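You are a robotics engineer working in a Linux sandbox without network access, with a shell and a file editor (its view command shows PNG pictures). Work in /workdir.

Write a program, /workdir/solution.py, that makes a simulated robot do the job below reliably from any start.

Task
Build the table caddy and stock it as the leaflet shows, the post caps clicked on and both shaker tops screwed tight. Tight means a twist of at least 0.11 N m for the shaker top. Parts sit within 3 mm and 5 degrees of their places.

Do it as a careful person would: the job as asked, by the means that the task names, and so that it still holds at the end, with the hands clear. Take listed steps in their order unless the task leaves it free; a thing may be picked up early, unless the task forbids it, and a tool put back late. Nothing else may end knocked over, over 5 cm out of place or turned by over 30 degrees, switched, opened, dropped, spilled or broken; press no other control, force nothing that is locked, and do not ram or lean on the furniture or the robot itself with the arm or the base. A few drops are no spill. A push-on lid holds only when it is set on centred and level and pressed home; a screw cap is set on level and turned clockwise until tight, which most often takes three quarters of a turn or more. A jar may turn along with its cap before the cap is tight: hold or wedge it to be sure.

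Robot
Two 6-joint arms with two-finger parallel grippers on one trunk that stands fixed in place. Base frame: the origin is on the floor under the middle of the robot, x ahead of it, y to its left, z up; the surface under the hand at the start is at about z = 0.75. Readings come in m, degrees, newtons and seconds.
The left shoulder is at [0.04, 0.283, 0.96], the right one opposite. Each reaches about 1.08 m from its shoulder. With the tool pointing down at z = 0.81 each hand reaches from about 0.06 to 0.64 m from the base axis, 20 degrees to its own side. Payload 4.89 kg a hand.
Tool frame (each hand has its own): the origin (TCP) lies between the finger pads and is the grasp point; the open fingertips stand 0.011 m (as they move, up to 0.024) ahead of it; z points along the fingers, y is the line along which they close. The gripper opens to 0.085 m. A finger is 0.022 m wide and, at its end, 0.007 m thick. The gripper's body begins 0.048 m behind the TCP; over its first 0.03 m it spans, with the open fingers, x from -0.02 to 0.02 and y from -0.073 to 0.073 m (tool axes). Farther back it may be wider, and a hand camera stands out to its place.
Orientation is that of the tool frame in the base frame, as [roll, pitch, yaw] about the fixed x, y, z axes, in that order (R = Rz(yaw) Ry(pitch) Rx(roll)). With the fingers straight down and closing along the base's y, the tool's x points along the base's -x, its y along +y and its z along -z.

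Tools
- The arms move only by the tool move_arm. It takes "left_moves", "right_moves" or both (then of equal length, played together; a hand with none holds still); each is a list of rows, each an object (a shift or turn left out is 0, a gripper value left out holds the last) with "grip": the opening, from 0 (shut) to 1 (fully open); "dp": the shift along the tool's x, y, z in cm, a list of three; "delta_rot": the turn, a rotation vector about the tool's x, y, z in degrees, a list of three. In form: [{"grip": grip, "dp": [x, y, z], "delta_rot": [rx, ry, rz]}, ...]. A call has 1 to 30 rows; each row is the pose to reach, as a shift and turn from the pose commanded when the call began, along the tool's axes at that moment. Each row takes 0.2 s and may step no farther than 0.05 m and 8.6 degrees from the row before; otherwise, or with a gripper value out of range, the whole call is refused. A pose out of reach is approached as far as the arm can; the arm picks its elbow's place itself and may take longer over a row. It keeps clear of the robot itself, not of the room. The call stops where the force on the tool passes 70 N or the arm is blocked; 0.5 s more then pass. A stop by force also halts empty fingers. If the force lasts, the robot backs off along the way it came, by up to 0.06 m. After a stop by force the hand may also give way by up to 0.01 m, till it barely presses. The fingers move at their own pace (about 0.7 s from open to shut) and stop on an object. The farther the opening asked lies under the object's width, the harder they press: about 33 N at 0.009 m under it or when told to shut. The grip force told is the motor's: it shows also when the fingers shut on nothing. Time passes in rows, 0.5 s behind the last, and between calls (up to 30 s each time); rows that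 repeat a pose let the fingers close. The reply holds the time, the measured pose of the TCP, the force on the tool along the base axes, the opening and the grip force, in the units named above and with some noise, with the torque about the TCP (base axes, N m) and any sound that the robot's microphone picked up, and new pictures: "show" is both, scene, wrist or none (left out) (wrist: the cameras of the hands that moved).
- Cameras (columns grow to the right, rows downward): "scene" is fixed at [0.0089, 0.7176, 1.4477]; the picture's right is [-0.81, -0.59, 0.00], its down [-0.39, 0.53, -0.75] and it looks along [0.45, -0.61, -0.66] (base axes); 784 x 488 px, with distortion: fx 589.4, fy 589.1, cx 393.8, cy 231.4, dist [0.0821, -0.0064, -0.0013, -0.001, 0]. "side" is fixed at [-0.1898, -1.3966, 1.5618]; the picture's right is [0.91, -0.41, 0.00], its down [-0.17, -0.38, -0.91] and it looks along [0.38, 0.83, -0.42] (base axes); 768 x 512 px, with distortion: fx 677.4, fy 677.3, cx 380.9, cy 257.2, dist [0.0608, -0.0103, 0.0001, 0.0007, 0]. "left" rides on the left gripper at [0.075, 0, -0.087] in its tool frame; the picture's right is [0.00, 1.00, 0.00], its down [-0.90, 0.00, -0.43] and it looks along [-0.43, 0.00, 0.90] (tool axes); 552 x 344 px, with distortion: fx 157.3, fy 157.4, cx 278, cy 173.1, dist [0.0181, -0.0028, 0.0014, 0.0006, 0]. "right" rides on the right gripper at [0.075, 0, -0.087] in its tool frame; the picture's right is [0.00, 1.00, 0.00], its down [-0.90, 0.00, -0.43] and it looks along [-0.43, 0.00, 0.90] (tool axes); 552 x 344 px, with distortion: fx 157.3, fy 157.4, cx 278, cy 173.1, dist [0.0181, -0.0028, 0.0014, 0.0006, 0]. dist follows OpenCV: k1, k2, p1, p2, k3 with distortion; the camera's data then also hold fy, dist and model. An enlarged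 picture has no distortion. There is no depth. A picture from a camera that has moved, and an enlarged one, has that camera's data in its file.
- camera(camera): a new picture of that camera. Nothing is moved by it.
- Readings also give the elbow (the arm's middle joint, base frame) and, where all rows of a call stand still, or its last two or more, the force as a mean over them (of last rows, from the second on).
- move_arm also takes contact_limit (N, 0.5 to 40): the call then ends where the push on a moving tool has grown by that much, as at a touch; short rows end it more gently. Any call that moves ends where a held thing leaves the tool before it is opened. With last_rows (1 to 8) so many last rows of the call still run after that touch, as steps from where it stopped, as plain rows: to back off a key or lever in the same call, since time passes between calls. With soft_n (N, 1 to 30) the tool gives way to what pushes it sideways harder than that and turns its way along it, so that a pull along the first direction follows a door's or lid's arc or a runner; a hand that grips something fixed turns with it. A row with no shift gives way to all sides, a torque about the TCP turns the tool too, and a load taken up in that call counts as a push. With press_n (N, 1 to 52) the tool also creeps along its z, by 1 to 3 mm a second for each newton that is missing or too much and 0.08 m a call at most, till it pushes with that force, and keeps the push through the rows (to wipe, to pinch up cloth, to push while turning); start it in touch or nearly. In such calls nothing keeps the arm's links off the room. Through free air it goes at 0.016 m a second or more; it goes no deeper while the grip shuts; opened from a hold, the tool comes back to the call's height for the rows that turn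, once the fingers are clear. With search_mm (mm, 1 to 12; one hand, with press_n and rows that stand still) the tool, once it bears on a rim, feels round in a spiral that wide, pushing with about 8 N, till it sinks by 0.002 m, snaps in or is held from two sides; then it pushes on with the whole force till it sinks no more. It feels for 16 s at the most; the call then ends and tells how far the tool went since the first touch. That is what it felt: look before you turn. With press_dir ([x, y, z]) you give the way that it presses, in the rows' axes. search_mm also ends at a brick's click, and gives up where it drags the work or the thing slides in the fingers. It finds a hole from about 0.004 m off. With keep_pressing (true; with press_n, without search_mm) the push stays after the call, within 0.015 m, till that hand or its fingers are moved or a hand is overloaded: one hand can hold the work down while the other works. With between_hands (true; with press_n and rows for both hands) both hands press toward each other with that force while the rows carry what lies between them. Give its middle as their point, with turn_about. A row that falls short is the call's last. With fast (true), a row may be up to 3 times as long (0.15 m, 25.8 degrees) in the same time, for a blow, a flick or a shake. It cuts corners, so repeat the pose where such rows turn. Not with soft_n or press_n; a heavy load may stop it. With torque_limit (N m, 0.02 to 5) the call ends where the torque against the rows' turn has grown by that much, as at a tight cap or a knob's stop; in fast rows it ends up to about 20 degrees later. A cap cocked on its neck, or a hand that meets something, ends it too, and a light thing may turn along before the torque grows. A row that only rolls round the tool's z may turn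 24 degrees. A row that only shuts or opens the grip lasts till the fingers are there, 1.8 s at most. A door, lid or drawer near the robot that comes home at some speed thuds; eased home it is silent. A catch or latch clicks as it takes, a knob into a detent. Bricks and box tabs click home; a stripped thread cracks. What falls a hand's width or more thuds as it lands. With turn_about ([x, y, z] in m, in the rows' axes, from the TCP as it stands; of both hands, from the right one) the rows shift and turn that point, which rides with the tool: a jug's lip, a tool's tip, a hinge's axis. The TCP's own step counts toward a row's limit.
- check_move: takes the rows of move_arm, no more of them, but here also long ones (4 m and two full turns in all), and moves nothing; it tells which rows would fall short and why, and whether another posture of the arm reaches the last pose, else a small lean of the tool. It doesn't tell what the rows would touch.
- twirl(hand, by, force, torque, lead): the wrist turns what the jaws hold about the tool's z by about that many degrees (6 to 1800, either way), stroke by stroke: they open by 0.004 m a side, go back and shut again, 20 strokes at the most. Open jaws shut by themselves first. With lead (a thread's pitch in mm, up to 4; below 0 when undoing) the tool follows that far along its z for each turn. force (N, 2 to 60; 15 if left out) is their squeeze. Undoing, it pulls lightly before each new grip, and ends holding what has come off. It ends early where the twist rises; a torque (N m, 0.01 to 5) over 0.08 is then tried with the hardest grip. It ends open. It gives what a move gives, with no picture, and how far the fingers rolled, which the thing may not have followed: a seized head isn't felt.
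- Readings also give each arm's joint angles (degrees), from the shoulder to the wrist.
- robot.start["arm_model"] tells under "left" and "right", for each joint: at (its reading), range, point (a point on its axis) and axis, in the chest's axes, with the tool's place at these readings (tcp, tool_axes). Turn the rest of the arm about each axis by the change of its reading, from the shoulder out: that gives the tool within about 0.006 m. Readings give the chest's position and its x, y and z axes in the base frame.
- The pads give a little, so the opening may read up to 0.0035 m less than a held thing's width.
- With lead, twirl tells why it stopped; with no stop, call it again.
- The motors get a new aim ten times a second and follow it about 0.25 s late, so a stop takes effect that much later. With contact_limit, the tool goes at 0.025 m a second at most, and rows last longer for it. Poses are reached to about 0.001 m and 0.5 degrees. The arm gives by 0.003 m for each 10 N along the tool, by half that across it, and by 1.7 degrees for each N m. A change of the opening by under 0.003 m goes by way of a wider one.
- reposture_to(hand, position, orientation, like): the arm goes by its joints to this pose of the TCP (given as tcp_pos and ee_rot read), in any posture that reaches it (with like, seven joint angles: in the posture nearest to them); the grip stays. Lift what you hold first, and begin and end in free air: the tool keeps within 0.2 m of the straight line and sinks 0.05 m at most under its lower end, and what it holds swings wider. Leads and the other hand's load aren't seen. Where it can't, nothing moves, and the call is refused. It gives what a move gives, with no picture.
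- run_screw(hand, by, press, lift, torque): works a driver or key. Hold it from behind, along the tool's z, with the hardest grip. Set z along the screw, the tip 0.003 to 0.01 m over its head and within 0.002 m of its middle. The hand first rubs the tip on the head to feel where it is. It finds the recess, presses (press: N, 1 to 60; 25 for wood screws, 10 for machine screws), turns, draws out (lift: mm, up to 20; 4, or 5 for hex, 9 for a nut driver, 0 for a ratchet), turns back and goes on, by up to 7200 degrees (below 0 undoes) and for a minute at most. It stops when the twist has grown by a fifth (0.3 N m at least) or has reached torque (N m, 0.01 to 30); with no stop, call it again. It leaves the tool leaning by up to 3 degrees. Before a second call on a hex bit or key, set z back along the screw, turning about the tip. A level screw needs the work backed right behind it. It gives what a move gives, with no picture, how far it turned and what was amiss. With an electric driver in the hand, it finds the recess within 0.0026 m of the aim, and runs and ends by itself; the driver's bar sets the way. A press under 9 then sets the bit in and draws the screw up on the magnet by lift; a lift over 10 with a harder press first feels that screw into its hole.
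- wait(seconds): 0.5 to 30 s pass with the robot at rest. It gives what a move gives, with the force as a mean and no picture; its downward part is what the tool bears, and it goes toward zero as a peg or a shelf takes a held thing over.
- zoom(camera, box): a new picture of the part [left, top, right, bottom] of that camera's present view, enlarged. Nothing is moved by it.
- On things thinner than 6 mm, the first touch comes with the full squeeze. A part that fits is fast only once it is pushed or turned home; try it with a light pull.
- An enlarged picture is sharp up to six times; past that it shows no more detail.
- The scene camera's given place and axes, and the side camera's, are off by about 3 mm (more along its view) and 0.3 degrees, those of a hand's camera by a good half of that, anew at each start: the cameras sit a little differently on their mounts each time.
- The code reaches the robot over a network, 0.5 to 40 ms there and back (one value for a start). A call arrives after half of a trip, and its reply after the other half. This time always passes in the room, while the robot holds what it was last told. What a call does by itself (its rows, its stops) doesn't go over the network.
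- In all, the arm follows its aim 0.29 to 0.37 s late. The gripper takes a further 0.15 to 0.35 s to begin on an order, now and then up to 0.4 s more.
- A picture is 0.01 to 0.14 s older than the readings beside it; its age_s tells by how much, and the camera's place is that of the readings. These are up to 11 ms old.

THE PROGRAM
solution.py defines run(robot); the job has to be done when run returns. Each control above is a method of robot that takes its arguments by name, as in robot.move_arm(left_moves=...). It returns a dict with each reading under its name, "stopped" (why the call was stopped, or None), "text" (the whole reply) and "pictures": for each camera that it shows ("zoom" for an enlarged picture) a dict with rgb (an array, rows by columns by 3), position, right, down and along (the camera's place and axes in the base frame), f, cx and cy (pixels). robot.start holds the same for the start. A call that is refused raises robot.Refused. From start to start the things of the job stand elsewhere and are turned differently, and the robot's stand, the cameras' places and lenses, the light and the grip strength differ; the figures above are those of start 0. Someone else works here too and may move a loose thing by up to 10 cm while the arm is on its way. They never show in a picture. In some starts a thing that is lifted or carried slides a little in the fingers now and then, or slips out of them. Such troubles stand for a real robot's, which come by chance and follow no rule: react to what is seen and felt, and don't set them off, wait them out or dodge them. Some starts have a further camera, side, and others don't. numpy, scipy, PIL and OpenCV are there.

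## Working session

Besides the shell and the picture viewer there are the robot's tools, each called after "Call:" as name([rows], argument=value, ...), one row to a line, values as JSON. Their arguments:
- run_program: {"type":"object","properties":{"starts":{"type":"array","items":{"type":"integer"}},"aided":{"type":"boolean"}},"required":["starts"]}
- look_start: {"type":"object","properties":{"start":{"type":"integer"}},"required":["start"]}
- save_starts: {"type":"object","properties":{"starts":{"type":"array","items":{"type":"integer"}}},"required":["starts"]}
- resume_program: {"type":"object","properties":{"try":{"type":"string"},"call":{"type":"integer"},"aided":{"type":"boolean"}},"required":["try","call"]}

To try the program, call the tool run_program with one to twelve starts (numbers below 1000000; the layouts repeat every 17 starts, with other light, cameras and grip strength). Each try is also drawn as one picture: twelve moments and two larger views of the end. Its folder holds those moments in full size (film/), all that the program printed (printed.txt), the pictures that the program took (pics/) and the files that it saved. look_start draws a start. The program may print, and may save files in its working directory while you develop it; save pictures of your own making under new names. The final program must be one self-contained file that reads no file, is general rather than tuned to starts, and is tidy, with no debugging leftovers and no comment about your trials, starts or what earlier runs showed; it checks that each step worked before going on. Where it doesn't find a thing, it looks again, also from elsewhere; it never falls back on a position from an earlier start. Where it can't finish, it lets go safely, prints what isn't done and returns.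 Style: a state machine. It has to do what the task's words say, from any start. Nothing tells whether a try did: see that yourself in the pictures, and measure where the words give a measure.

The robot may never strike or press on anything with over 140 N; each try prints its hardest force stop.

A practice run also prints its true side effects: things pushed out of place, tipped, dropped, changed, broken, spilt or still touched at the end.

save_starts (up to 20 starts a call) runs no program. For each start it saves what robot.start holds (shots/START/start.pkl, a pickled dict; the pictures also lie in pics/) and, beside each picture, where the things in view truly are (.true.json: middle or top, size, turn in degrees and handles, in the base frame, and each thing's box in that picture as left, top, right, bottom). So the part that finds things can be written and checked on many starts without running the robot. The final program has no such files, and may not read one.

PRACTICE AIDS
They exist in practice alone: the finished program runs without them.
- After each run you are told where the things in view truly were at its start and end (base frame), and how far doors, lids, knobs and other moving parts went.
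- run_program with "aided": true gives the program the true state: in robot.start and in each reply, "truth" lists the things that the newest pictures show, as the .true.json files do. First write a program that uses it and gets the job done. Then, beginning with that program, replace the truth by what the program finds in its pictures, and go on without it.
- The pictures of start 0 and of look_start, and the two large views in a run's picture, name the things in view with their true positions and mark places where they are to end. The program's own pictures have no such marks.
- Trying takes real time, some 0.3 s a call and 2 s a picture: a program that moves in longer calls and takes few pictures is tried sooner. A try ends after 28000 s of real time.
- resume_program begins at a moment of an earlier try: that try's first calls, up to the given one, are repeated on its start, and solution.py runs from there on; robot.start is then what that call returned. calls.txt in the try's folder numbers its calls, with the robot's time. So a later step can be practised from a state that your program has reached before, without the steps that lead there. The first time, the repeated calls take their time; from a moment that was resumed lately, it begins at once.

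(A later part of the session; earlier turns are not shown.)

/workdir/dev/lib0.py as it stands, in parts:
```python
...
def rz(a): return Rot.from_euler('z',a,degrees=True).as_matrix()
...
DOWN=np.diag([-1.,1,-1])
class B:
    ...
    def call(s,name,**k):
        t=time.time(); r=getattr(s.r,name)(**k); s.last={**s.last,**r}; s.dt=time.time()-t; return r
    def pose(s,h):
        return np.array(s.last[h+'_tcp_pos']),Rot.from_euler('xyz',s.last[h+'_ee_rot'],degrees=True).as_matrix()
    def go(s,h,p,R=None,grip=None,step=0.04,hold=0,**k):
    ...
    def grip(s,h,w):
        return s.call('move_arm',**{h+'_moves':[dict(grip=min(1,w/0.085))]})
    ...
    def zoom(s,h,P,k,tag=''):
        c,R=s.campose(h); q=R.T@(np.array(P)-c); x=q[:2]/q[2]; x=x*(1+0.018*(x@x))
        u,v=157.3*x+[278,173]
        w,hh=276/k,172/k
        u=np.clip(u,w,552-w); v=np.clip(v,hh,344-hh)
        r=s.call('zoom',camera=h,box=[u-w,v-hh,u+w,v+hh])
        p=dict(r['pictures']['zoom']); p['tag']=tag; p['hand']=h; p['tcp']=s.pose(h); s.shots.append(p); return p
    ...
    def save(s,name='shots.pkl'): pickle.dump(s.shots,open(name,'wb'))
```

View /workdir/tmp/a.png

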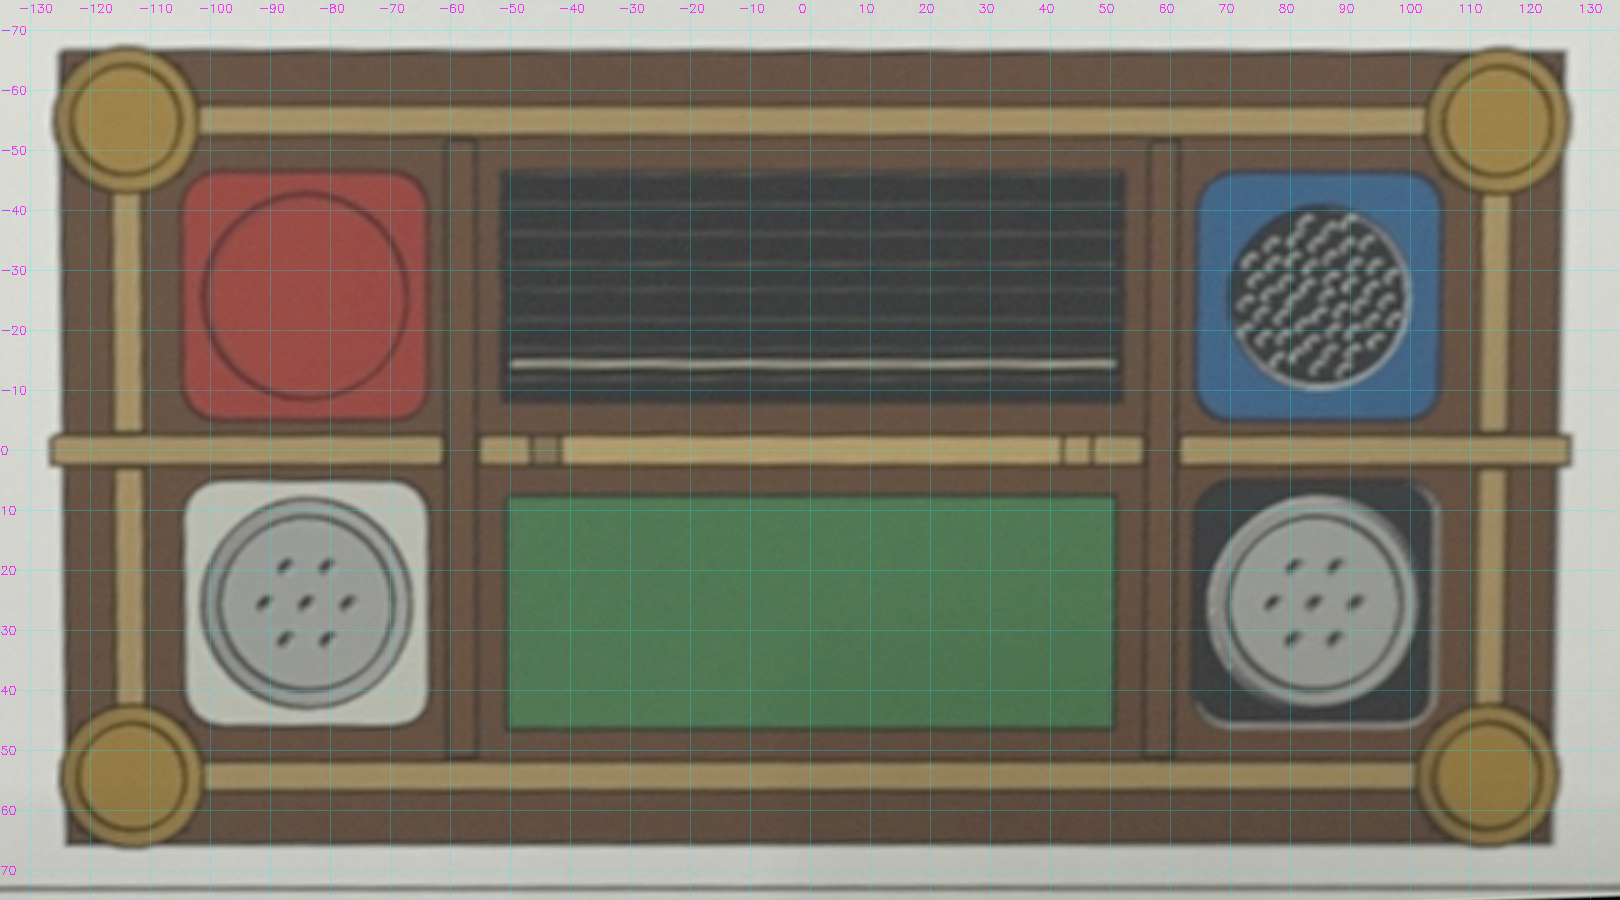

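```bash
cd /workdir; cat > solution.py <<'EOF'
import sys; sys.path.insert(0,'/workdir/dev')
from lib0 import *
def run(robot):
    b=B(robot); h='left'
    def err(p,R,tag):
        p0,R0=b.pose(h); l=b.last
        print(tag,l['clock'],np.round((p0-p)*1000,1),np.round(np.degrees(Rot.from_matrix(R0@R.T).as_rotvec()),2),l[h+'_contact_force'],l[h+'_moment'],l[h+'_gripper_width'],l[h+'_grasp_force'],l['stopped'] or '')
    def to(p,R,tag,n=1,**k):
        for i in range(n): b.go(h,p,R,**k); err(np.array(p),R,tag)
    b.go('right',[0.45,-0.4,1.05],DOWN)
    R=rz(-4.6)@DOWN; P=np.array([0.431,0.397,0.813])
    to(P+[0,0,0.08],R,'above',grip=0.25); b.call('wait',seconds=0.5); err(P+[0,0,.08],R,'wait')
    to(P+[0,0,0.08],R,'again',n=2)
    to(P+[0,0,0.0],R,'down',n=2)
    b.grip(h,0); err(P,R,'shut')
    to(P+[0,0,0.11],R,'up')
    Rb=rz(-90.45); R2=Rb@DOWN; Q=np.array([0.4798,0.12464,0.75])+Rb@[0,0.0545,0.073+0.055]
    to(Q+[0,0,0.04],R2,'over',n=2)
    to(Q+[0,0,0.004],R2,'near',n=3)
    b.zoom(h,Q+Rb@[-0.114,0,-0.055],4)
    to(Q+[0,0,-0.012],R2,'in',step=0.004,contact_limit=3); print(b.last['text'][:300])
    b.call('wait',seconds=0.5); err(Q,R2,'wait')
    to(Q+[0,0,-0.062],R2,'home',step=0.005,contact_limit=5); print(b.last['text'][:300])
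    b.call('wait',seconds=0.5); err(Q,R2,'wait')
    b.call('move_arm',left_moves=[dict(dp=[0,0,0])]*2); err(Q,R2,'zero')
    b.call('move_arm',left_moves=[dict(dp=[0,0,0.2])]*2); err(Q,R2,'+2')
    b.call('move_arm',left_moves=[dict(dp=[0,0,-0.2])]*2); err(Q,R2,'-2')
    b.grip(h,0.02); err(Q,R2,'open')
    to(Q+[0,0,0.05],R2,'up')
    r=robot.check_move(left_moves=[dict(dp=[30,0,0]),dict(dp=[40,-20,0]),dict(dp=[0,-60,-10])]); print(r)
    b.save()
EOF
```

```text
(no output)
```

Call:
run_program(starts=[0], aided=true)

```text
start 0: the program ran to its end; ended at 31 s after 25 calls; force stops 0; side effects: none; picture: runs/009_start0/film.png
truly, at the start (base frame, m): caddy base middle [0.48, 0.125, 0.791], turned -90.0 degrees; handle board middle [0.438, 0.48, 0.833], turned -5.0 degrees; long board middle [0.435, 0.44, 0.785], turned -5.0 degrees; end board middle [0.36, 0.359, 0.785], turned -5.0 degrees; cross divider middle [0.357, 0.316, 0.785], turned -5.0 degrees; long board middle [0.431, 0.397, 0.785], turned -5.0 degrees; end board middle [0.496, 0.349, 0.785], turned -5.0 degrees; cross divider middle [0.492, 0.306, 0.785], turned -5.0 degrees; salt pot middle [0.353, 0.069, 0.789], turned 111.0 degrees; pepper pot middle [0.343, 0.198, 0.789], turned 100.0 degrees; chilli pot middle [0.312, -0.217, 0.797], turned -173.0 degrees; toothpick pot middle [0.319, -0.377, 0.79], turned 61.0 degrees; sugar sachet carton middle [0.428, -0.081, 0.792], turned -16.0 degrees; cream napkin wad middle [0.525, -0.095, 0.81], turned -90.0 degrees; post cap middle [0.582, -0.079, 0.757], turned 101.0 degrees; post cap middle [0.427, -0.363, 0.757], turned -73.0 degrees
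truly, at the end (base frame, m): caddy base middle [0.48, 0.125, 0.791], turned -91.0 degrees; handle board middle [0.438, 0.48, 0.833], turned -5.0 degrees; long board middle [0.435, 0.44, 0.785], turned -5.0 degrees; end board middle [0.36, 0.359, 0.785], turned -5.0 degrees; cross divider middle [0.357, 0.316, 0.785], turned -5.0 degrees; long board middle [0.534, 0.124, 0.795], turned -91.0 degrees; end board middle [0.496, 0.349, 0.785], turned -5.0 degrees; cross divider middle [0.492, 0.306, 0.785], turned -5.0 degrees; salt pot middle [0.353, 0.069, 0.789], turned 111.0 degrees; pepper pot middle [0.343, 0.198, 0.789], turned 100.0 degrees; chilli pot middle [0.312, -0.217, 0.797], turned -173.0 degrees; toothpick pot middle [0.319, -0.377, 0.79], turned 61.0 degrees; sugar sachet carton middle [0.428, -0.081, 0.792], turned -16.0 degrees; cream napkin wad middle [0.525, -0.095, 0.81], turned -90.0 degrees; post cap middle [0.582, -0.079, 0.757], turned 101.0 degrees; post cap middle [0.427, -0.363, 0.757], turned -73.0 degrees
 the last pose)", 'left hand would fall short': "row 3 (row 3: the arm would meet the robot's body; short by 0.437 m and 0.0 degrees; another posture of the arm reaches the last pose)", 'truth': [{'name': 'caddy base', 'centre': [0.48, 0.125, 0.791], 'size': [0.25, 0.132, 0.081], 'yaw': -91.0, 'tilt': 0, 'foot_top_z': [0.75, 0.831]}, {'name': 'handle board', 'centre': [0.438, 0.48, 0.833], 'size': [0.254, 0.005, 0.15], 'yaw': -5.0, 'tilt': 2, 'foot_top_z': [0.758, 0.908]}, {'name': 'long board', 'centre': [0.435, 0.44, 0.785], 'size': [0.219, 0.005, 0.055], 'yaw': -5.0, 'tilt': 0, 'foot_top_z': [0.758, 0.813]}, {'name': 'end board', 'centre': [0.36, 0.359, 0.785], 'size': [0.1, 0.005, 0.055], 'yaw': -5.0, 'tilt': 0, 'foot_top_z': [0.758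, 0.813]}, {'name': 'cross divider', 'centre': [0.357, 0.316, 0.785], 'size': [0.103, 0.005, 0.055], 'yaw': -5.0, 'tilt': 0, 'foot_top_z': [0.758, 0.813]}, {'name': 'long board', 'centre': [0.534, 0.124, 0.795], 'size': [0.219, 0.005, 0.055], 'yaw': -91.0, 'tilt': 0, 'foot_top_z': [0.768, 0.823]}, {'name': 'end board', 'centre': [0.496, 0.349, 0.785], 'size': [0.1, 0.005, 0.055], 'yaw': -5.0, 'tilt': 0, 'foot_top_z': [0.758, 0.813]}, {'name': 'cross divider', 'centre': [0.492, 0.306, 0.785], 'size': [0.103, 0.005, 0.055], 'yaw': -5.0, 'tilt': 0, 'foot_top_z': [0.758, 0.813]}, {'name': 'salt pot', 'centre': [0.353, 0.069, 0.789], 'size': [0.041, 0.041, 0.078], 'yaw': 111.0, 'tilt': 0, 'foot_top_z': [0.75, 0.828]}, {'name': 'pepper pot', 'centre': [0.343, 0.198, 0.789], 'size': [0.041, 0.041, 0.078], 'yaw': 100.0, 'tilt': 0, 'foot_top_z': [0.75, 0.828]}, {'name': 'chilli pot', 'centre': [0.312, -0.217, 0.797], 'size': [0.041, 0.041, 0.078], 'yaw': -173.0, 'tilt': 0, 'foot_top_z': [0.758, 0.836]}, {'name': 'toothpick pot', 'centre': [0.319, -0.377, 0.79], 'size': [0.041, 0.041, 0.08], 'yaw': 61.0, 'tilt': 0, 'foot_top_z': [0.75, 0.83]}, {'name': 'sugar sachet carton', 'centre': [0.428, -0.081, 0.792], 'size': [0.102, 0.039, 0.068], 'yaw': -16.0, 'tilt': 0, 'foot_top_z': [0.758, 0.826]}, {'name': 'cream napkin wad', 'centre': [0.525, -0.095, 0.81], 'size': [0.105, 0.105, 0.038], 'yaw': -90.0, 'tilt': 90, 'foot_top_z': [0.758, 0.863]}, {'name': 'post cap', 'centre': [0.582, -0.079, 0.757], 'size': [0.024, 0.024, 0.015], 'yaw': 101.0, 'tilt': 0, 'foot_top_z': [0.75, 0.765]}, {'name': 'post cap', 'centre': [0.427, -0.363, 0.757], 'size': [0.024, 0.024, 0.015], 'yaw': -73.0, 'tilt': 0, 'foot_top_z': [0.75, 0.765]}], 'pictures': {}}
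```

```bash
cd /workdir; cat > solution.py <<'EOF'
import sys; sys.path.insert(0,'/workdir/dev')
from lib0 import *
def run(robot):
    b=B(robot); h='left'
    P=np.array([0.5,0.2,0.95]); R=DOWN.copy()
    b.call('reposture_to',hand=h,position=list(P),orientation=[180,0,180]); b.call('wait',seconds=0.5)
    c=[P,R]
    def rep(tag):
        p0,R0=b.pose(h); l=b.last
        print(tag,l['clock'],np.round((p0-c[0])*1000,1),np.round(np.degrees(Rot.from_matrix(R0@c[1].T).as_rotvec()),2))
    def mv(tag,steps,**k):
        rows=[]; p,R=c
        for s in steps:
            p=p+np.array(s[:3])/1000; R=Rot.from_rotvec(np.radians(s[3:] or [0,0,0])).as_matrix()@R
            rows.append(dict(dp=list(c[1].T@(p-c[0])*100),delta_rot=list(np.degrees(Rot.from_matrix(c[1].T@R).as_rotvec()))))
        b.call('move_arm',left_moves=rows,**k); c[:]=p,R; rep(tag)
    rep('start')
    for i in range(5): mv('x.3',[(0.3,0,0)])
    for i in range(4): mv('z-.3',[(0,0,-0.3)])
    for d in (1,2,3,5,10,20,40): mv('y%d'%d,[(0,d,0)]); mv(' hold',[(0,0,0)])
    for d in (2,5,10,20,40): mv('z%d'%d,[(0,0,d)]); mv('z-%d'%d,[(0,0,-d)])
    for i in range(4): mv('rz.15',[(0,0,0,0,0,0.15)])
    for i in range(4): mv('rx.15',[(0,0,0,0.15,0,0)])
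    mv('big',[(30,-30,0,0,0,8)]*5); mv(' hold',[(0,0,0)]); mv('z-3',[(0,0,-3)]); mv('z-3',[(0,0,-3)]);mv('z-1x5',[(0,0,-1)]*5)
    mv('big+small',[(-30,30,0,0,0,-8)]*5+[(0,0,-4)]); mv(' hold',[(0,0,0)])
    mv('z-10 lim',[(0,0,-5)]*2,contact_limit=3); mv('z-10 lim',[(0,0,-5)]*2,contact_limit=3)
EOF
```

```text
(no output)
```

Call:
run_program(starts=[0])

```text
start 0: the program ran to its end; ended at 49 s after 52 calls; force stops 0; side effects: none; picture: runs/010_start0/film.png
truly, at the start (base frame, m): caddy base middle [0.48, 0.125, 0.791], turned -90.0 degrees; handle board middle [0.438, 0.48, 0.833], turned -5.0 degrees; long board middle [0.435, 0.44, 0.785], turned -5.0 degrees; end board middle [0.36, 0.359, 0.785], turned -5.0 degrees; cross divider middle [0.357, 0.316, 0.785], turned -5.0 degrees; long board middle [0.431, 0.397, 0.785], turned -5.0 degrees; end board middle [0.496, 0.349, 0.785], turned -5.0 degrees; cross divider middle [0.492, 0.306, 0.785], turned -5.0 degrees; salt pot middle [0.353, 0.069, 0.789], turned 111.0 degrees; pepper pot middle [0.343, 0.198, 0.789], turned 100.0 degrees; chilli pot middle [0.312, -0.217, 0.797], turned -173.0 degrees; toothpick pot middle [0.319, -0.377, 0.79], turned 61.0 degrees; sugar sachet carton middle [0.428, -0.081, 0.792], turned -16.0 degrees; cream napkin wad middle [0.525, -0.095, 0.81], turned -90.0 degrees; post cap middle [0.582, -0.079, 0.757], turned 101.0 degrees; post cap middle [0.427, -0.363, 0.757], turned -73.0 degrees
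truly, at the end (base frame, m): caddy base middle [0.48, 0.125, 0.791], turned -90.0 degrees; handle board middle [0.438, 0.48, 0.833], turned -5.0 degrees; long board middle [0.435, 0.44, 0.785], turned -5.0 degrees; end board middle [0.36, 0.359, 0.785], turned -5.0 degrees; cross divider middle [0.357, 0.316, 0.785], turned -5.0 degrees; long board middle [0.431, 0.397, 0.785], turned -5.0 degrees; end board middle [0.496, 0.349, 0.785], turned -5.0 degrees; cross divider middle [0.492, 0.306, 0.785], turned -5.0 degrees; salt pot middle [0.353, 0.069, 0.789], turned 111.0 degrees; pepper pot middle [0.343, 0.198, 0.789], turned 100.0 degrees; chilli pot middle [0.312, -0.217, 0.797], turned -173.0 degrees; toothpick pot middle [0.319, -0.377, 0.79], turned 61.0 degrees; sugar sachet carton middle [0.428, -0.081, 0.792], turned -16.0 degrees; cream napkin wad middle [0.525, -0.095, 0.81], turned -90.0 degrees; post cap middle [0.582, -0.079, 0.757], turned 101.0 degrees; post cap middle [0.427, -0.363, 0.757], turned -73.0 degrees
start 2.2 [-0.2  0.   0.6] [ 0. -0. -0.]
x.3 3.0 [-0.5  0.   0.6] [ 0. -0. -0.]
x.3 3.9 [-0.8  0.   0.6] [ 0. -0. -0.]
x.3 4.8 [ 0.5  0.  -0.5] [ 0. -0. -0.]
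x.3 5.7 [ 0.1  0.  -0.5] [ 0. -0. -0.]
x.3 6.6 [-0.2  0.  -0.5] [ 0. -0. -0.]
z-.3 7.4 [-0.2  0.  -0.2] [ 0. -0. -0.]
z-.3 8.3 [-0.2  0.   0.1] [ 0. -0. -0.]
z-.3 9.2 [ 0.3 -1.   0.3] [ 0. -0. -0.]
z-.3 10.1 [ 0.3 -0.9 -0.4] [ 0. -0. -0.]
y1 10.9 [ 0.7 -0.5 -0.3] [ 0. -0. -0.]
 hold 11.8 [ 0.7 -0.6 -0.4] [ 0. -0. -0.]
y2 12.7 [ 0.2 -0.4 -0.4] [ 0. -0. -0.]
 hold 13.6 [ 0.2 -0.5 -0.4] [ 0. -0. -0.]
y3 14.5 [ 0.6 -0.6 -0.3] [ 0. -0. -0.]
 hold 15.3 [ 0.6 -0.5 -0.4] [ 0. -0. -0.]
y5 16.2 [-0.1 -0.8  0.3] [ 0. -0. -0.]
 hold 17.1 [ 0.1 -0.6  0.2] [ 0. -0. -0.]
y10 18.0 [ 0.2 -0.5 -0.8] [-0.1  0.  -0. ]
 hold 18.9 [ 0.2 -0.7 -0.9] [ 0. -0. -0.]
y20 19.7 [-0.1 -0.   0.1] [-0.1  0.  -0. ]
 hold 20.6 [ 0.2 -0.7 -0.1] [ 0. -0. -0.]
y40 21.5 [ 0.7  1.  -0. ] [-0.2  0.  -0. ]
 hold 22.4 [ 0.7  0.7 -0.1] [0. 0. 0.]
z2 23.2 [0.6 0.3 0.8] [0. 0. 0.]
z-2 24.1 [0.6 0.7 0.7] [0. 0. 0.]
z5 25.0 [0.5 0.7 0.4] [0. 0. 0.]
z-5 25.9 [0.4 0.3 0.2] [0. 0. 0.]
z10 26.8 [-0.2  0.1 -0.4] [0. 0. 0.]
z-10 27.6 [0.4 0.2 0.3] [0. 0. 0.]
z20 28.5 [ 0.1 -0.1  1.3] [ 0.  -0.1  0. ]
z-20 29.4 [ 0.2 -0.1 -0.3] [0. 0. 0.]
z40 30.3 [-1.7  0.6  0.6] [ 0.  -0.1  0. ]
z-40 31.1 [ 0.7  1.8 -1. ] [0.  0.1 0. ]
rz.15 32.0 [-0.2  1.1 -0.9] [ 0.    0.   -0.15]
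rz.15 32.9 [-0.2  1.1 -0.8] [-0.  -0.   0.2]
rz.15 33.8 [-0.2  1.1 -0.8] [-0.   -0.    0.05]
rz.15 34.7 [-0.2  1.1 -0.8] [-0.  -0.  -0.1]
rx.15 35.5 [ 0.1  0.3 -0.8] [-0.15  0.   -0.1 ]
rx.15 36.4 [ 0.1  0.3 -0.8] [-0.3  0.  -0.1]
rx.15 37.3 [ 0.2  0.4 -0.8] [ 0.15 -0.09 -0.1 ]
rx.15 38.2 [ 0.1  0.4 -0.8] [-0.1  -0.09 -0.1 ]
big 39.8 [ 0.1  2.7 -0.9] [ 0.02  0.29 -0.2 ]
 hold 40.7 [ 0.1  3.2 -0.9] [-0.21  0.09 -0.3 ]
z-3 41.6 [-0.3  1.9 -0.3] [-0.13  0.16 -0.3 ]
z-3 42.5 [ 0.1  1.2 -0.1] [-0.13  0.16 -0.3 ]
z-1x5 44.2 [ 0.4  0.4 -0.1] [-0.13  0.16 -0.3 ]
big+small 46.0 [-1.3 -0.1 -0. ] [-0.2  0.   0. ]
 hold 46.9 [-1.4 -0.2 -0.1] [-0.1   0.11  0.  ]
z-10 lim 48.0 [-1.8 -0.1 -0.2] [-0.1   0.11  0.  ]
z-10 lim 49.1 [-0.2 -0.1 -0.2] [-0.1   0.11  0.  ]
```

```bash
cd /workdir; python3 - <<'EOF'
s=open('solution.py').read()
s=s[:s.index("    rep('start')")]+'''    rep('start')
    Z=[(0,0,0)]
    mv('big',[(30,-30,0,0,0,8)]*5)
    for i in range(6): mv(' hold',Z)
    for i in range(3): mv(' hold10',Z*10)
    for i in range(2): b.call('wait',seconds=3); rep('wait')
    mv('big+hold3',[(-30,30,0,0,0,-8)]*5+Z*3)
    for i in range(4): mv('z-3',[(0,0,-3)])
    mv('big+hold8',[(30,-30,0,0,0,8)]*5+Z*8)
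    for i in range(4): mv('z-3',[(0,0,-3)])
    mv('ease',[(-30*k,30*k,0,0,0,-8*k) for k in (.3,.7,1,1,1,.6,.25,.1,.04,.01)])
    for i in range(4): mv('z-3',[(0,0,-3)])
    mv('slow',[(5,-5,0,0,0,1.3)]*25)
    for i in range(4): mv('z3',[(0,0,3)])
    for i in range(3): mv('wig',[(0,0,2,0,0,1.5),(0,0,-2,0,0,-1.5)])
    for i in range(3): mv('wig2',[(0,0,2,1.5,0,0),(0,0,-2,-1.5,0,0)])
'''
open('solution.py','w').write(s)
EOF
```

```text
(no output)
```

Call:
run_program(starts=[0], aided=true)

```text
start 0: the program ran to its end; ended at 59 s after 40 calls; force stops 0; side effects: none; picture: runs/011_start0/film.png
truly, at the start (base frame, m): caddy base middle [0.48, 0.125, 0.791], turned -90.0 degrees; handle board middle [0.438, 0.48, 0.833], turned -5.0 degrees; long board middle [0.435, 0.44, 0.785], turned -5.0 degrees; end board middle [0.36, 0.359, 0.785], turned -5.0 degrees; cross divider middle [0.357, 0.316, 0.785], turned -5.0 degrees; long board middle [0.431, 0.397, 0.785], turned -5.0 degrees; end board middle [0.496, 0.349, 0.785], turned -5.0 degrees; cross divider middle [0.492, 0.306, 0.785], turned -5.0 degrees; salt pot middle [0.353, 0.069, 0.789], turned 111.0 degrees; pepper pot middle [0.343, 0.198, 0.789], turned 100.0 degrees; chilli pot middle [0.312, -0.217, 0.797], turned -173.0 degrees; toothpick pot middle [0.319, -0.377, 0.79], turned 61.0 degrees; sugar sachet carton middle [0.428, -0.081, 0.792], turned -16.0 degrees; cream napkin wad middle [0.525, -0.095, 0.81], turned -90.0 degrees; post cap middle [0.582, -0.079, 0.757], turned 101.0 degrees; post cap middle [0.427, -0.363, 0.757], turned -73.0 degrees
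truly, at the end (base frame, m): caddy base middle [0.48, 0.125, 0.791], turned -90.0 degrees; handle board middle [0.438, 0.48, 0.833], turned -5.0 degrees; long board middle [0.435, 0.44, 0.785], turned -5.0 degrees; end board middle [0.36, 0.359, 0.785], turned -5.0 degrees; cross divider middle [0.357, 0.316, 0.785], turned -5.0 degrees; long board middle [0.431, 0.397, 0.785], turned -5.0 degrees; end board middle [0.496, 0.349, 0.785], turned -5.0 degrees; cross divider middle [0.492, 0.306, 0.785], turned -5.0 degrees; salt pot middle [0.353, 0.069, 0.789], turned 111.0 degrees; pepper pot middle [0.343, 0.198, 0.789], turned 100.0 degrees; chilli pot middle [0.312, -0.217, 0.797], turned -173.0 degrees; toothpick pot middle [0.319, -0.377, 0.79], turned 61.0 degrees; sugar sachet carton middle [0.428, -0.081, 0.792], turned -16.0 degrees; cream napkin wad middle [0.525, -0.095, 0.81], turned -90.0 degrees; post cap middle [0.582, -0.079, 0.757], turned 101.0 degrees; post cap middle [0.427, -0.363, 0.757], turned -73.0 degrees
start 2.2 [-0.3 -0.4 -0.1] [ 0. -0. -0.]
big 3.8 [-1.  -1.  -0.5] [ 0.01  0.14 -0.1 ]
 hold 4.7 [-1.  -0.7 -0.4] [-0.14  0.01 -0.2 ]
 hold 5.6 [-1.  -0.7 -0.4] [-0.14  0.01 -0.2 ]
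 hold 6.5 [-1.  -0.7 -0.4] [-0.14  0.01 -0.2 ]
 hold 7.4 [-1.  -0.7 -0.5] [-0.14  0.01 -0.2 ]
 hold 8.2 [-1.  -0.7 -0.4] [-0.14  0.01 -0.2 ]
 hold 9.1 [-1.  -0.7 -0.4] [-0.14  0.01 -0.2 ]
 hold10 11.8 [-1.  -0.7 -0.5] [-0.14  0.01 -0.2 ]
 hold10 14.5 [-1.  -0.7 -0.4] [-0.14  0.01 -0.2 ]
 hold10 17.1 [-1.  -0.7 -0.5] [-0.14  0.01 -0.2 ]
wait 20.6 [-1.  -0.7 -0.4] [-0.14  0.01 -0.2 ]
wait 24.2 [-1.  -0.7 -0.4] [-0.14  0.01 -0.2 ]
big+hold3 26.4 [ 0.7  0.2 -3.9] [ 0.   0.1 -0.1]
z-3 27.3 [ 0.7  0.1 -2.8] [ 0.   0.1 -0.1]
z-3 28.2 [ 0.8  0.1 -1.6] [ 0.   0.1 -0.1]
z-3 29.1 [ 0.8  0.  -1.7] [ 0.   0.1 -0.1]
z-3 30.0 [ 0.5  0.1 -1.5] [ 0.   0.1 -0.1]
big+hold8 33.2 [-0.1 -1.   0.9] [-0.14  0.01 -0.2 ]
z-3 34.1 [-0.2 -1.1  1. ] [-0.21  0.09 -0.2 ]
z-3 35.0 [ 0.1 -1.1  0.2] [-0.14  0.01 -0.2 ]
z-3 35.9 [ 0.9 -0.4  0. ] [-0.14  0.01 -0.2 ]
z-3 36.8 [ 0.9 -0.6  0.4] [-0.14  0.01 -0.2 ]
ease 39.4 [-0.3  0.2  0. ] [ 0.1  0.2 -0. ]
z-3 40.3 [-0.3  0.3  0.1] [ 0.1  0.2 -0. ]
z-3 41.2 [-0.3  0.4 -0.1] [ 0.1  0.2 -0. ]
z-3 42.1 [-0.5  0.2  0.2] [ 0.1  0.2 -0. ]
z-3 42.9 [-0.5  0.2  1. ] [ 0.1  0.2 -0. ]
slow 48.6 [-0.  -1.1  0.6] [ 0.05 -0.08  0.1 ]
z3 49.5 [-0.2 -1.  -0.1] [0.  0.  0.2]
z3 50.4 [-0.1 -0.9 -0.1] [ 0.05 -0.08  0.2 ]
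z3 51.2 [-0.1 -1.3 -0.3] [0.  0.  0.2]
z3 52.1 [-0.1 -0.1  0.3] [0.  0.  0.2]
wig 53.2 [ 0.5 -0.8  0. ] [-0. -0. -0.]
wig 54.3 [-0.9 -0.8  0.2] [ 0.   0.  -0.2]
wig 55.4 [-0.   0.   0.9] [ 0.   0.  -0.1]
wig2 56.4 [-0.8  0.7  0.1] [ 0.08  0.05 -0.1 ]
wig2 57.5 [-0.5 -0.2  0. ] [-0.05  0.08 -0.1 ]
wig2 58.6 [-0.5  0.2  0. ] [-0.05  0.08  0.  ]
```

```bash
cd /workdir; python3 - <<'EOF'
s=open('solution.py').read()
s=s[:s.index("    rep('start')")]+'''    import io,contextlib
    def series(tag,step,n,rows=1,**k):
        out=[]
        for i in range(n):
            p0=b.pose(h)[0]
            with contextlib.redirect_stdout(io.StringIO()): mv('',[step]*rows+[(0,0,0)],**k)
            p1=b.pose(h)[0]; e=np.round((p1-c[0])*1000,1)
            out.append('%g,%g,%g'%tuple(e+0.0) if np.linalg.norm(p1-p0)>0.00015 else '.')
        print(tag,' '.join(out))
    rep('start')
    series('x.2',(0.2,0,0),30)
    series('y.2',(0,0.2,0),30)
    series('z.2',(0,0,-0.2),30)
    series('z1.5',(0,0,-1.5),16)
    series('x2',(2,0,0),16)
    series('z.5x6',(0,0,.5),10,rows=6)
    series('z-2 lim',(0,0,-2),10,contact_limit=5)
    series('z2 soft',(0,0,2),10,soft_n=5)
'''
open('solution.py','w').write(s)
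EOF
```

```text
(no output)
```

Call:
run_program(starts=[0], aided=true)

```text
start 0: the program ran to its end; ended at 176 s after 154 calls; force stops 0; side effects: none; picture: runs/012_start0/film.png
truly, at the start (base frame, m): caddy base middle [0.48, 0.125, 0.791], turned -90.0 degrees; handle board middle [0.438, 0.48, 0.833], turned -5.0 degrees; long board middle [0.435, 0.44, 0.785], turned -5.0 degrees; end board middle [0.36, 0.359, 0.785], turned -5.0 degrees; cross divider middle [0.357, 0.316, 0.785], turned -5.0 degrees; long board middle [0.431, 0.397, 0.785], turned -5.0 degrees; end board middle [0.496, 0.349, 0.785], turned -5.0 degrees; cross divider middle [0.492, 0.306, 0.785], turned -5.0 degrees; salt pot middle [0.353, 0.069, 0.789], turned 111.0 degrees; pepper pot middle [0.343, 0.198, 0.789], turned 100.0 degrees; chilli pot middle [0.312, -0.217, 0.797], turned -173.0 degrees; toothpick pot middle [0.319, -0.377, 0.79], turned 61.0 degrees; sugar sachet carton middle [0.428, -0.081, 0.792], turned -16.0 degrees; cream napkin wad middle [0.525, -0.095, 0.81], turned -90.0 degrees; post cap middle [0.582, -0.079, 0.757], turned 101.0 degrees; post cap middle [0.427, -0.363, 0.757], turned -73.0 degrees
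truly, at the end (base frame, m): caddy base middle [0.48, 0.125, 0.791], turned -90.0 degrees; handle board middle [0.438, 0.48, 0.833], turned -5.0 degrees; long board middle [0.435, 0.44, 0.785], turned -5.0 degrees; end board middle [0.36, 0.359, 0.785], turned -5.0 degrees; cross divider middle [0.357, 0.316, 0.785], turned -5.0 degrees; long board middle [0.431, 0.397, 0.785], turned -5.0 degrees; end board middle [0.496, 0.349, 0.785], turned -5.0 degrees; cross divider middle [0.492, 0.306, 0.785], turned -5.0 degrees; salt pot middle [0.353, 0.069, 0.789], turned 111.0 degrees; pepper pot middle [0.343, 0.198, 0.789], turned 100.0 degrees; chilli pot middle [0.312, -0.217, 0.797], turned -173.0 degrees; toothpick pot middle [0.319, -0.377, 0.79], turned 61.0 degrees; sugar sachet carton middle [0.428, -0.081, 0.792], turned -16.0 degrees; cream napkin wad middle [0.525, -0.095, 0.81], turned -90.0 degrees; post cap middle [0.582, -0.079, 0.757], turned 101.0 degrees; post cap middle [0.427, -0.363, 0.757], turned -73.0 degrees
start 2.2 [-0.2  0.   0.6] [ 0. -0. -0.]
x.2 . . 0.4,0.1,-0.2 0.1,-0.1,-0.3 . . 0,-0.7,-0.3 . 0,0.1,-0.1 . . . . . 0.3,-0.4,-0.1 . . . 0.7,-0.5,0 . . . . . 0.3,-0.3,0.8 . . 0,0.2,0 . .
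y.2 . . 0.5,0.3,0.2 -0.1,0.8,-1.1 . . -0.1,0.2,-0.2 . . . 0.9,0.3,-0.2 -0.6,0,-0.6 . -0.3,-0.3,0.2 . . 0.4,-0.2,-0.7 . 0,0.2,-0.7 . -0.7,0.5,-0.6 . . . . -0.6,-0.7,0.2 -0.6,0.2,0.4 . . 0.3,0.2,0.4
z.2 . . . 0.1,0.2,0 . . . . 0.1,0.3,0.2 . . 0.1,0.1,-0.3 . . . 1,-0.5,-0.5 0,0.2,0 . . . -0.4,-0.3,-0.2 . . . 0.4,0.3,0.7 -0.1,1.3,-0.1 0.4,0.3,0 0.4,0.5,-0.6 -0.3,-0.3,-0.4 .
z1.5 -0.4,-0.3,0.2 -0.9,0.7,-0.5 -0.3,-0.4,0.2 -0.4,-0.3,-0.5 -0.4,-0.4,0 -0.3,-0.2,0.7 0.7,0.3,-0.1 0.5,0.2,0.4 -0.5,-0.3,-0.2 0.2,0.2,-0.3 0.2,0.2,0.3 0,-0.1,0 0.1,-0.1,0.3 0.2,0,0 0.2,0.1,0.4 -0.2,-0.1,0.2
x2 -0.4,-0.2,0.9 -0.2,0.1,1 -0.5,-0.7,0.1 0,-0.4,-0.2 0.2,0.2,0.1 0.3,0.5,-0.1 0.5,0.3,0.1 0.4,1.4,0 0.3,0.4,-0.2 0.7,0.8,-0.1 0.6,1.1,-0.1 0,0.9,-0.2 0.1,-0.2,-0.1 0.3,0.2,-0.1 -0.4,0,-0.1 0,0.3,-0.1
z.5x6 0,0.4,0.6 -0.6,-0.4,-1.2 0.4,-0.2,0 0.2,-0.2,-0.1 0,-0.2,-0.7 0.5,0.2,-0.1 0.3,0,-0.3 0.3,-0.1,-0.4 0.4,-0.4,0.1 -0.2,0.3,-0.2
z-2 lim 0,0.4,-0.1 -0.1,0.2,-0.1 -0.2,0.2,-0.6 0.2,-0.6,0 0.3,-0.3,-0.1 0.1,-0.4,0 -0.3,-0.4,-0.4 0.9,0.1,-0.4 0.7,0.2,-0.3 0.7,0.4,-0.4
z2 soft 0.8,0,-0.6 0.9,0.4,-0.8 0.7,0,-0.5 0.8,0.2,-0.6 0.7,0.1,-0.4 0.8,0.3,-0.5 0.8,0.2,-0.9 0.3,1.1,-0.5 0.7,0.4,-0.7 0.7,0.5,-0.8
```

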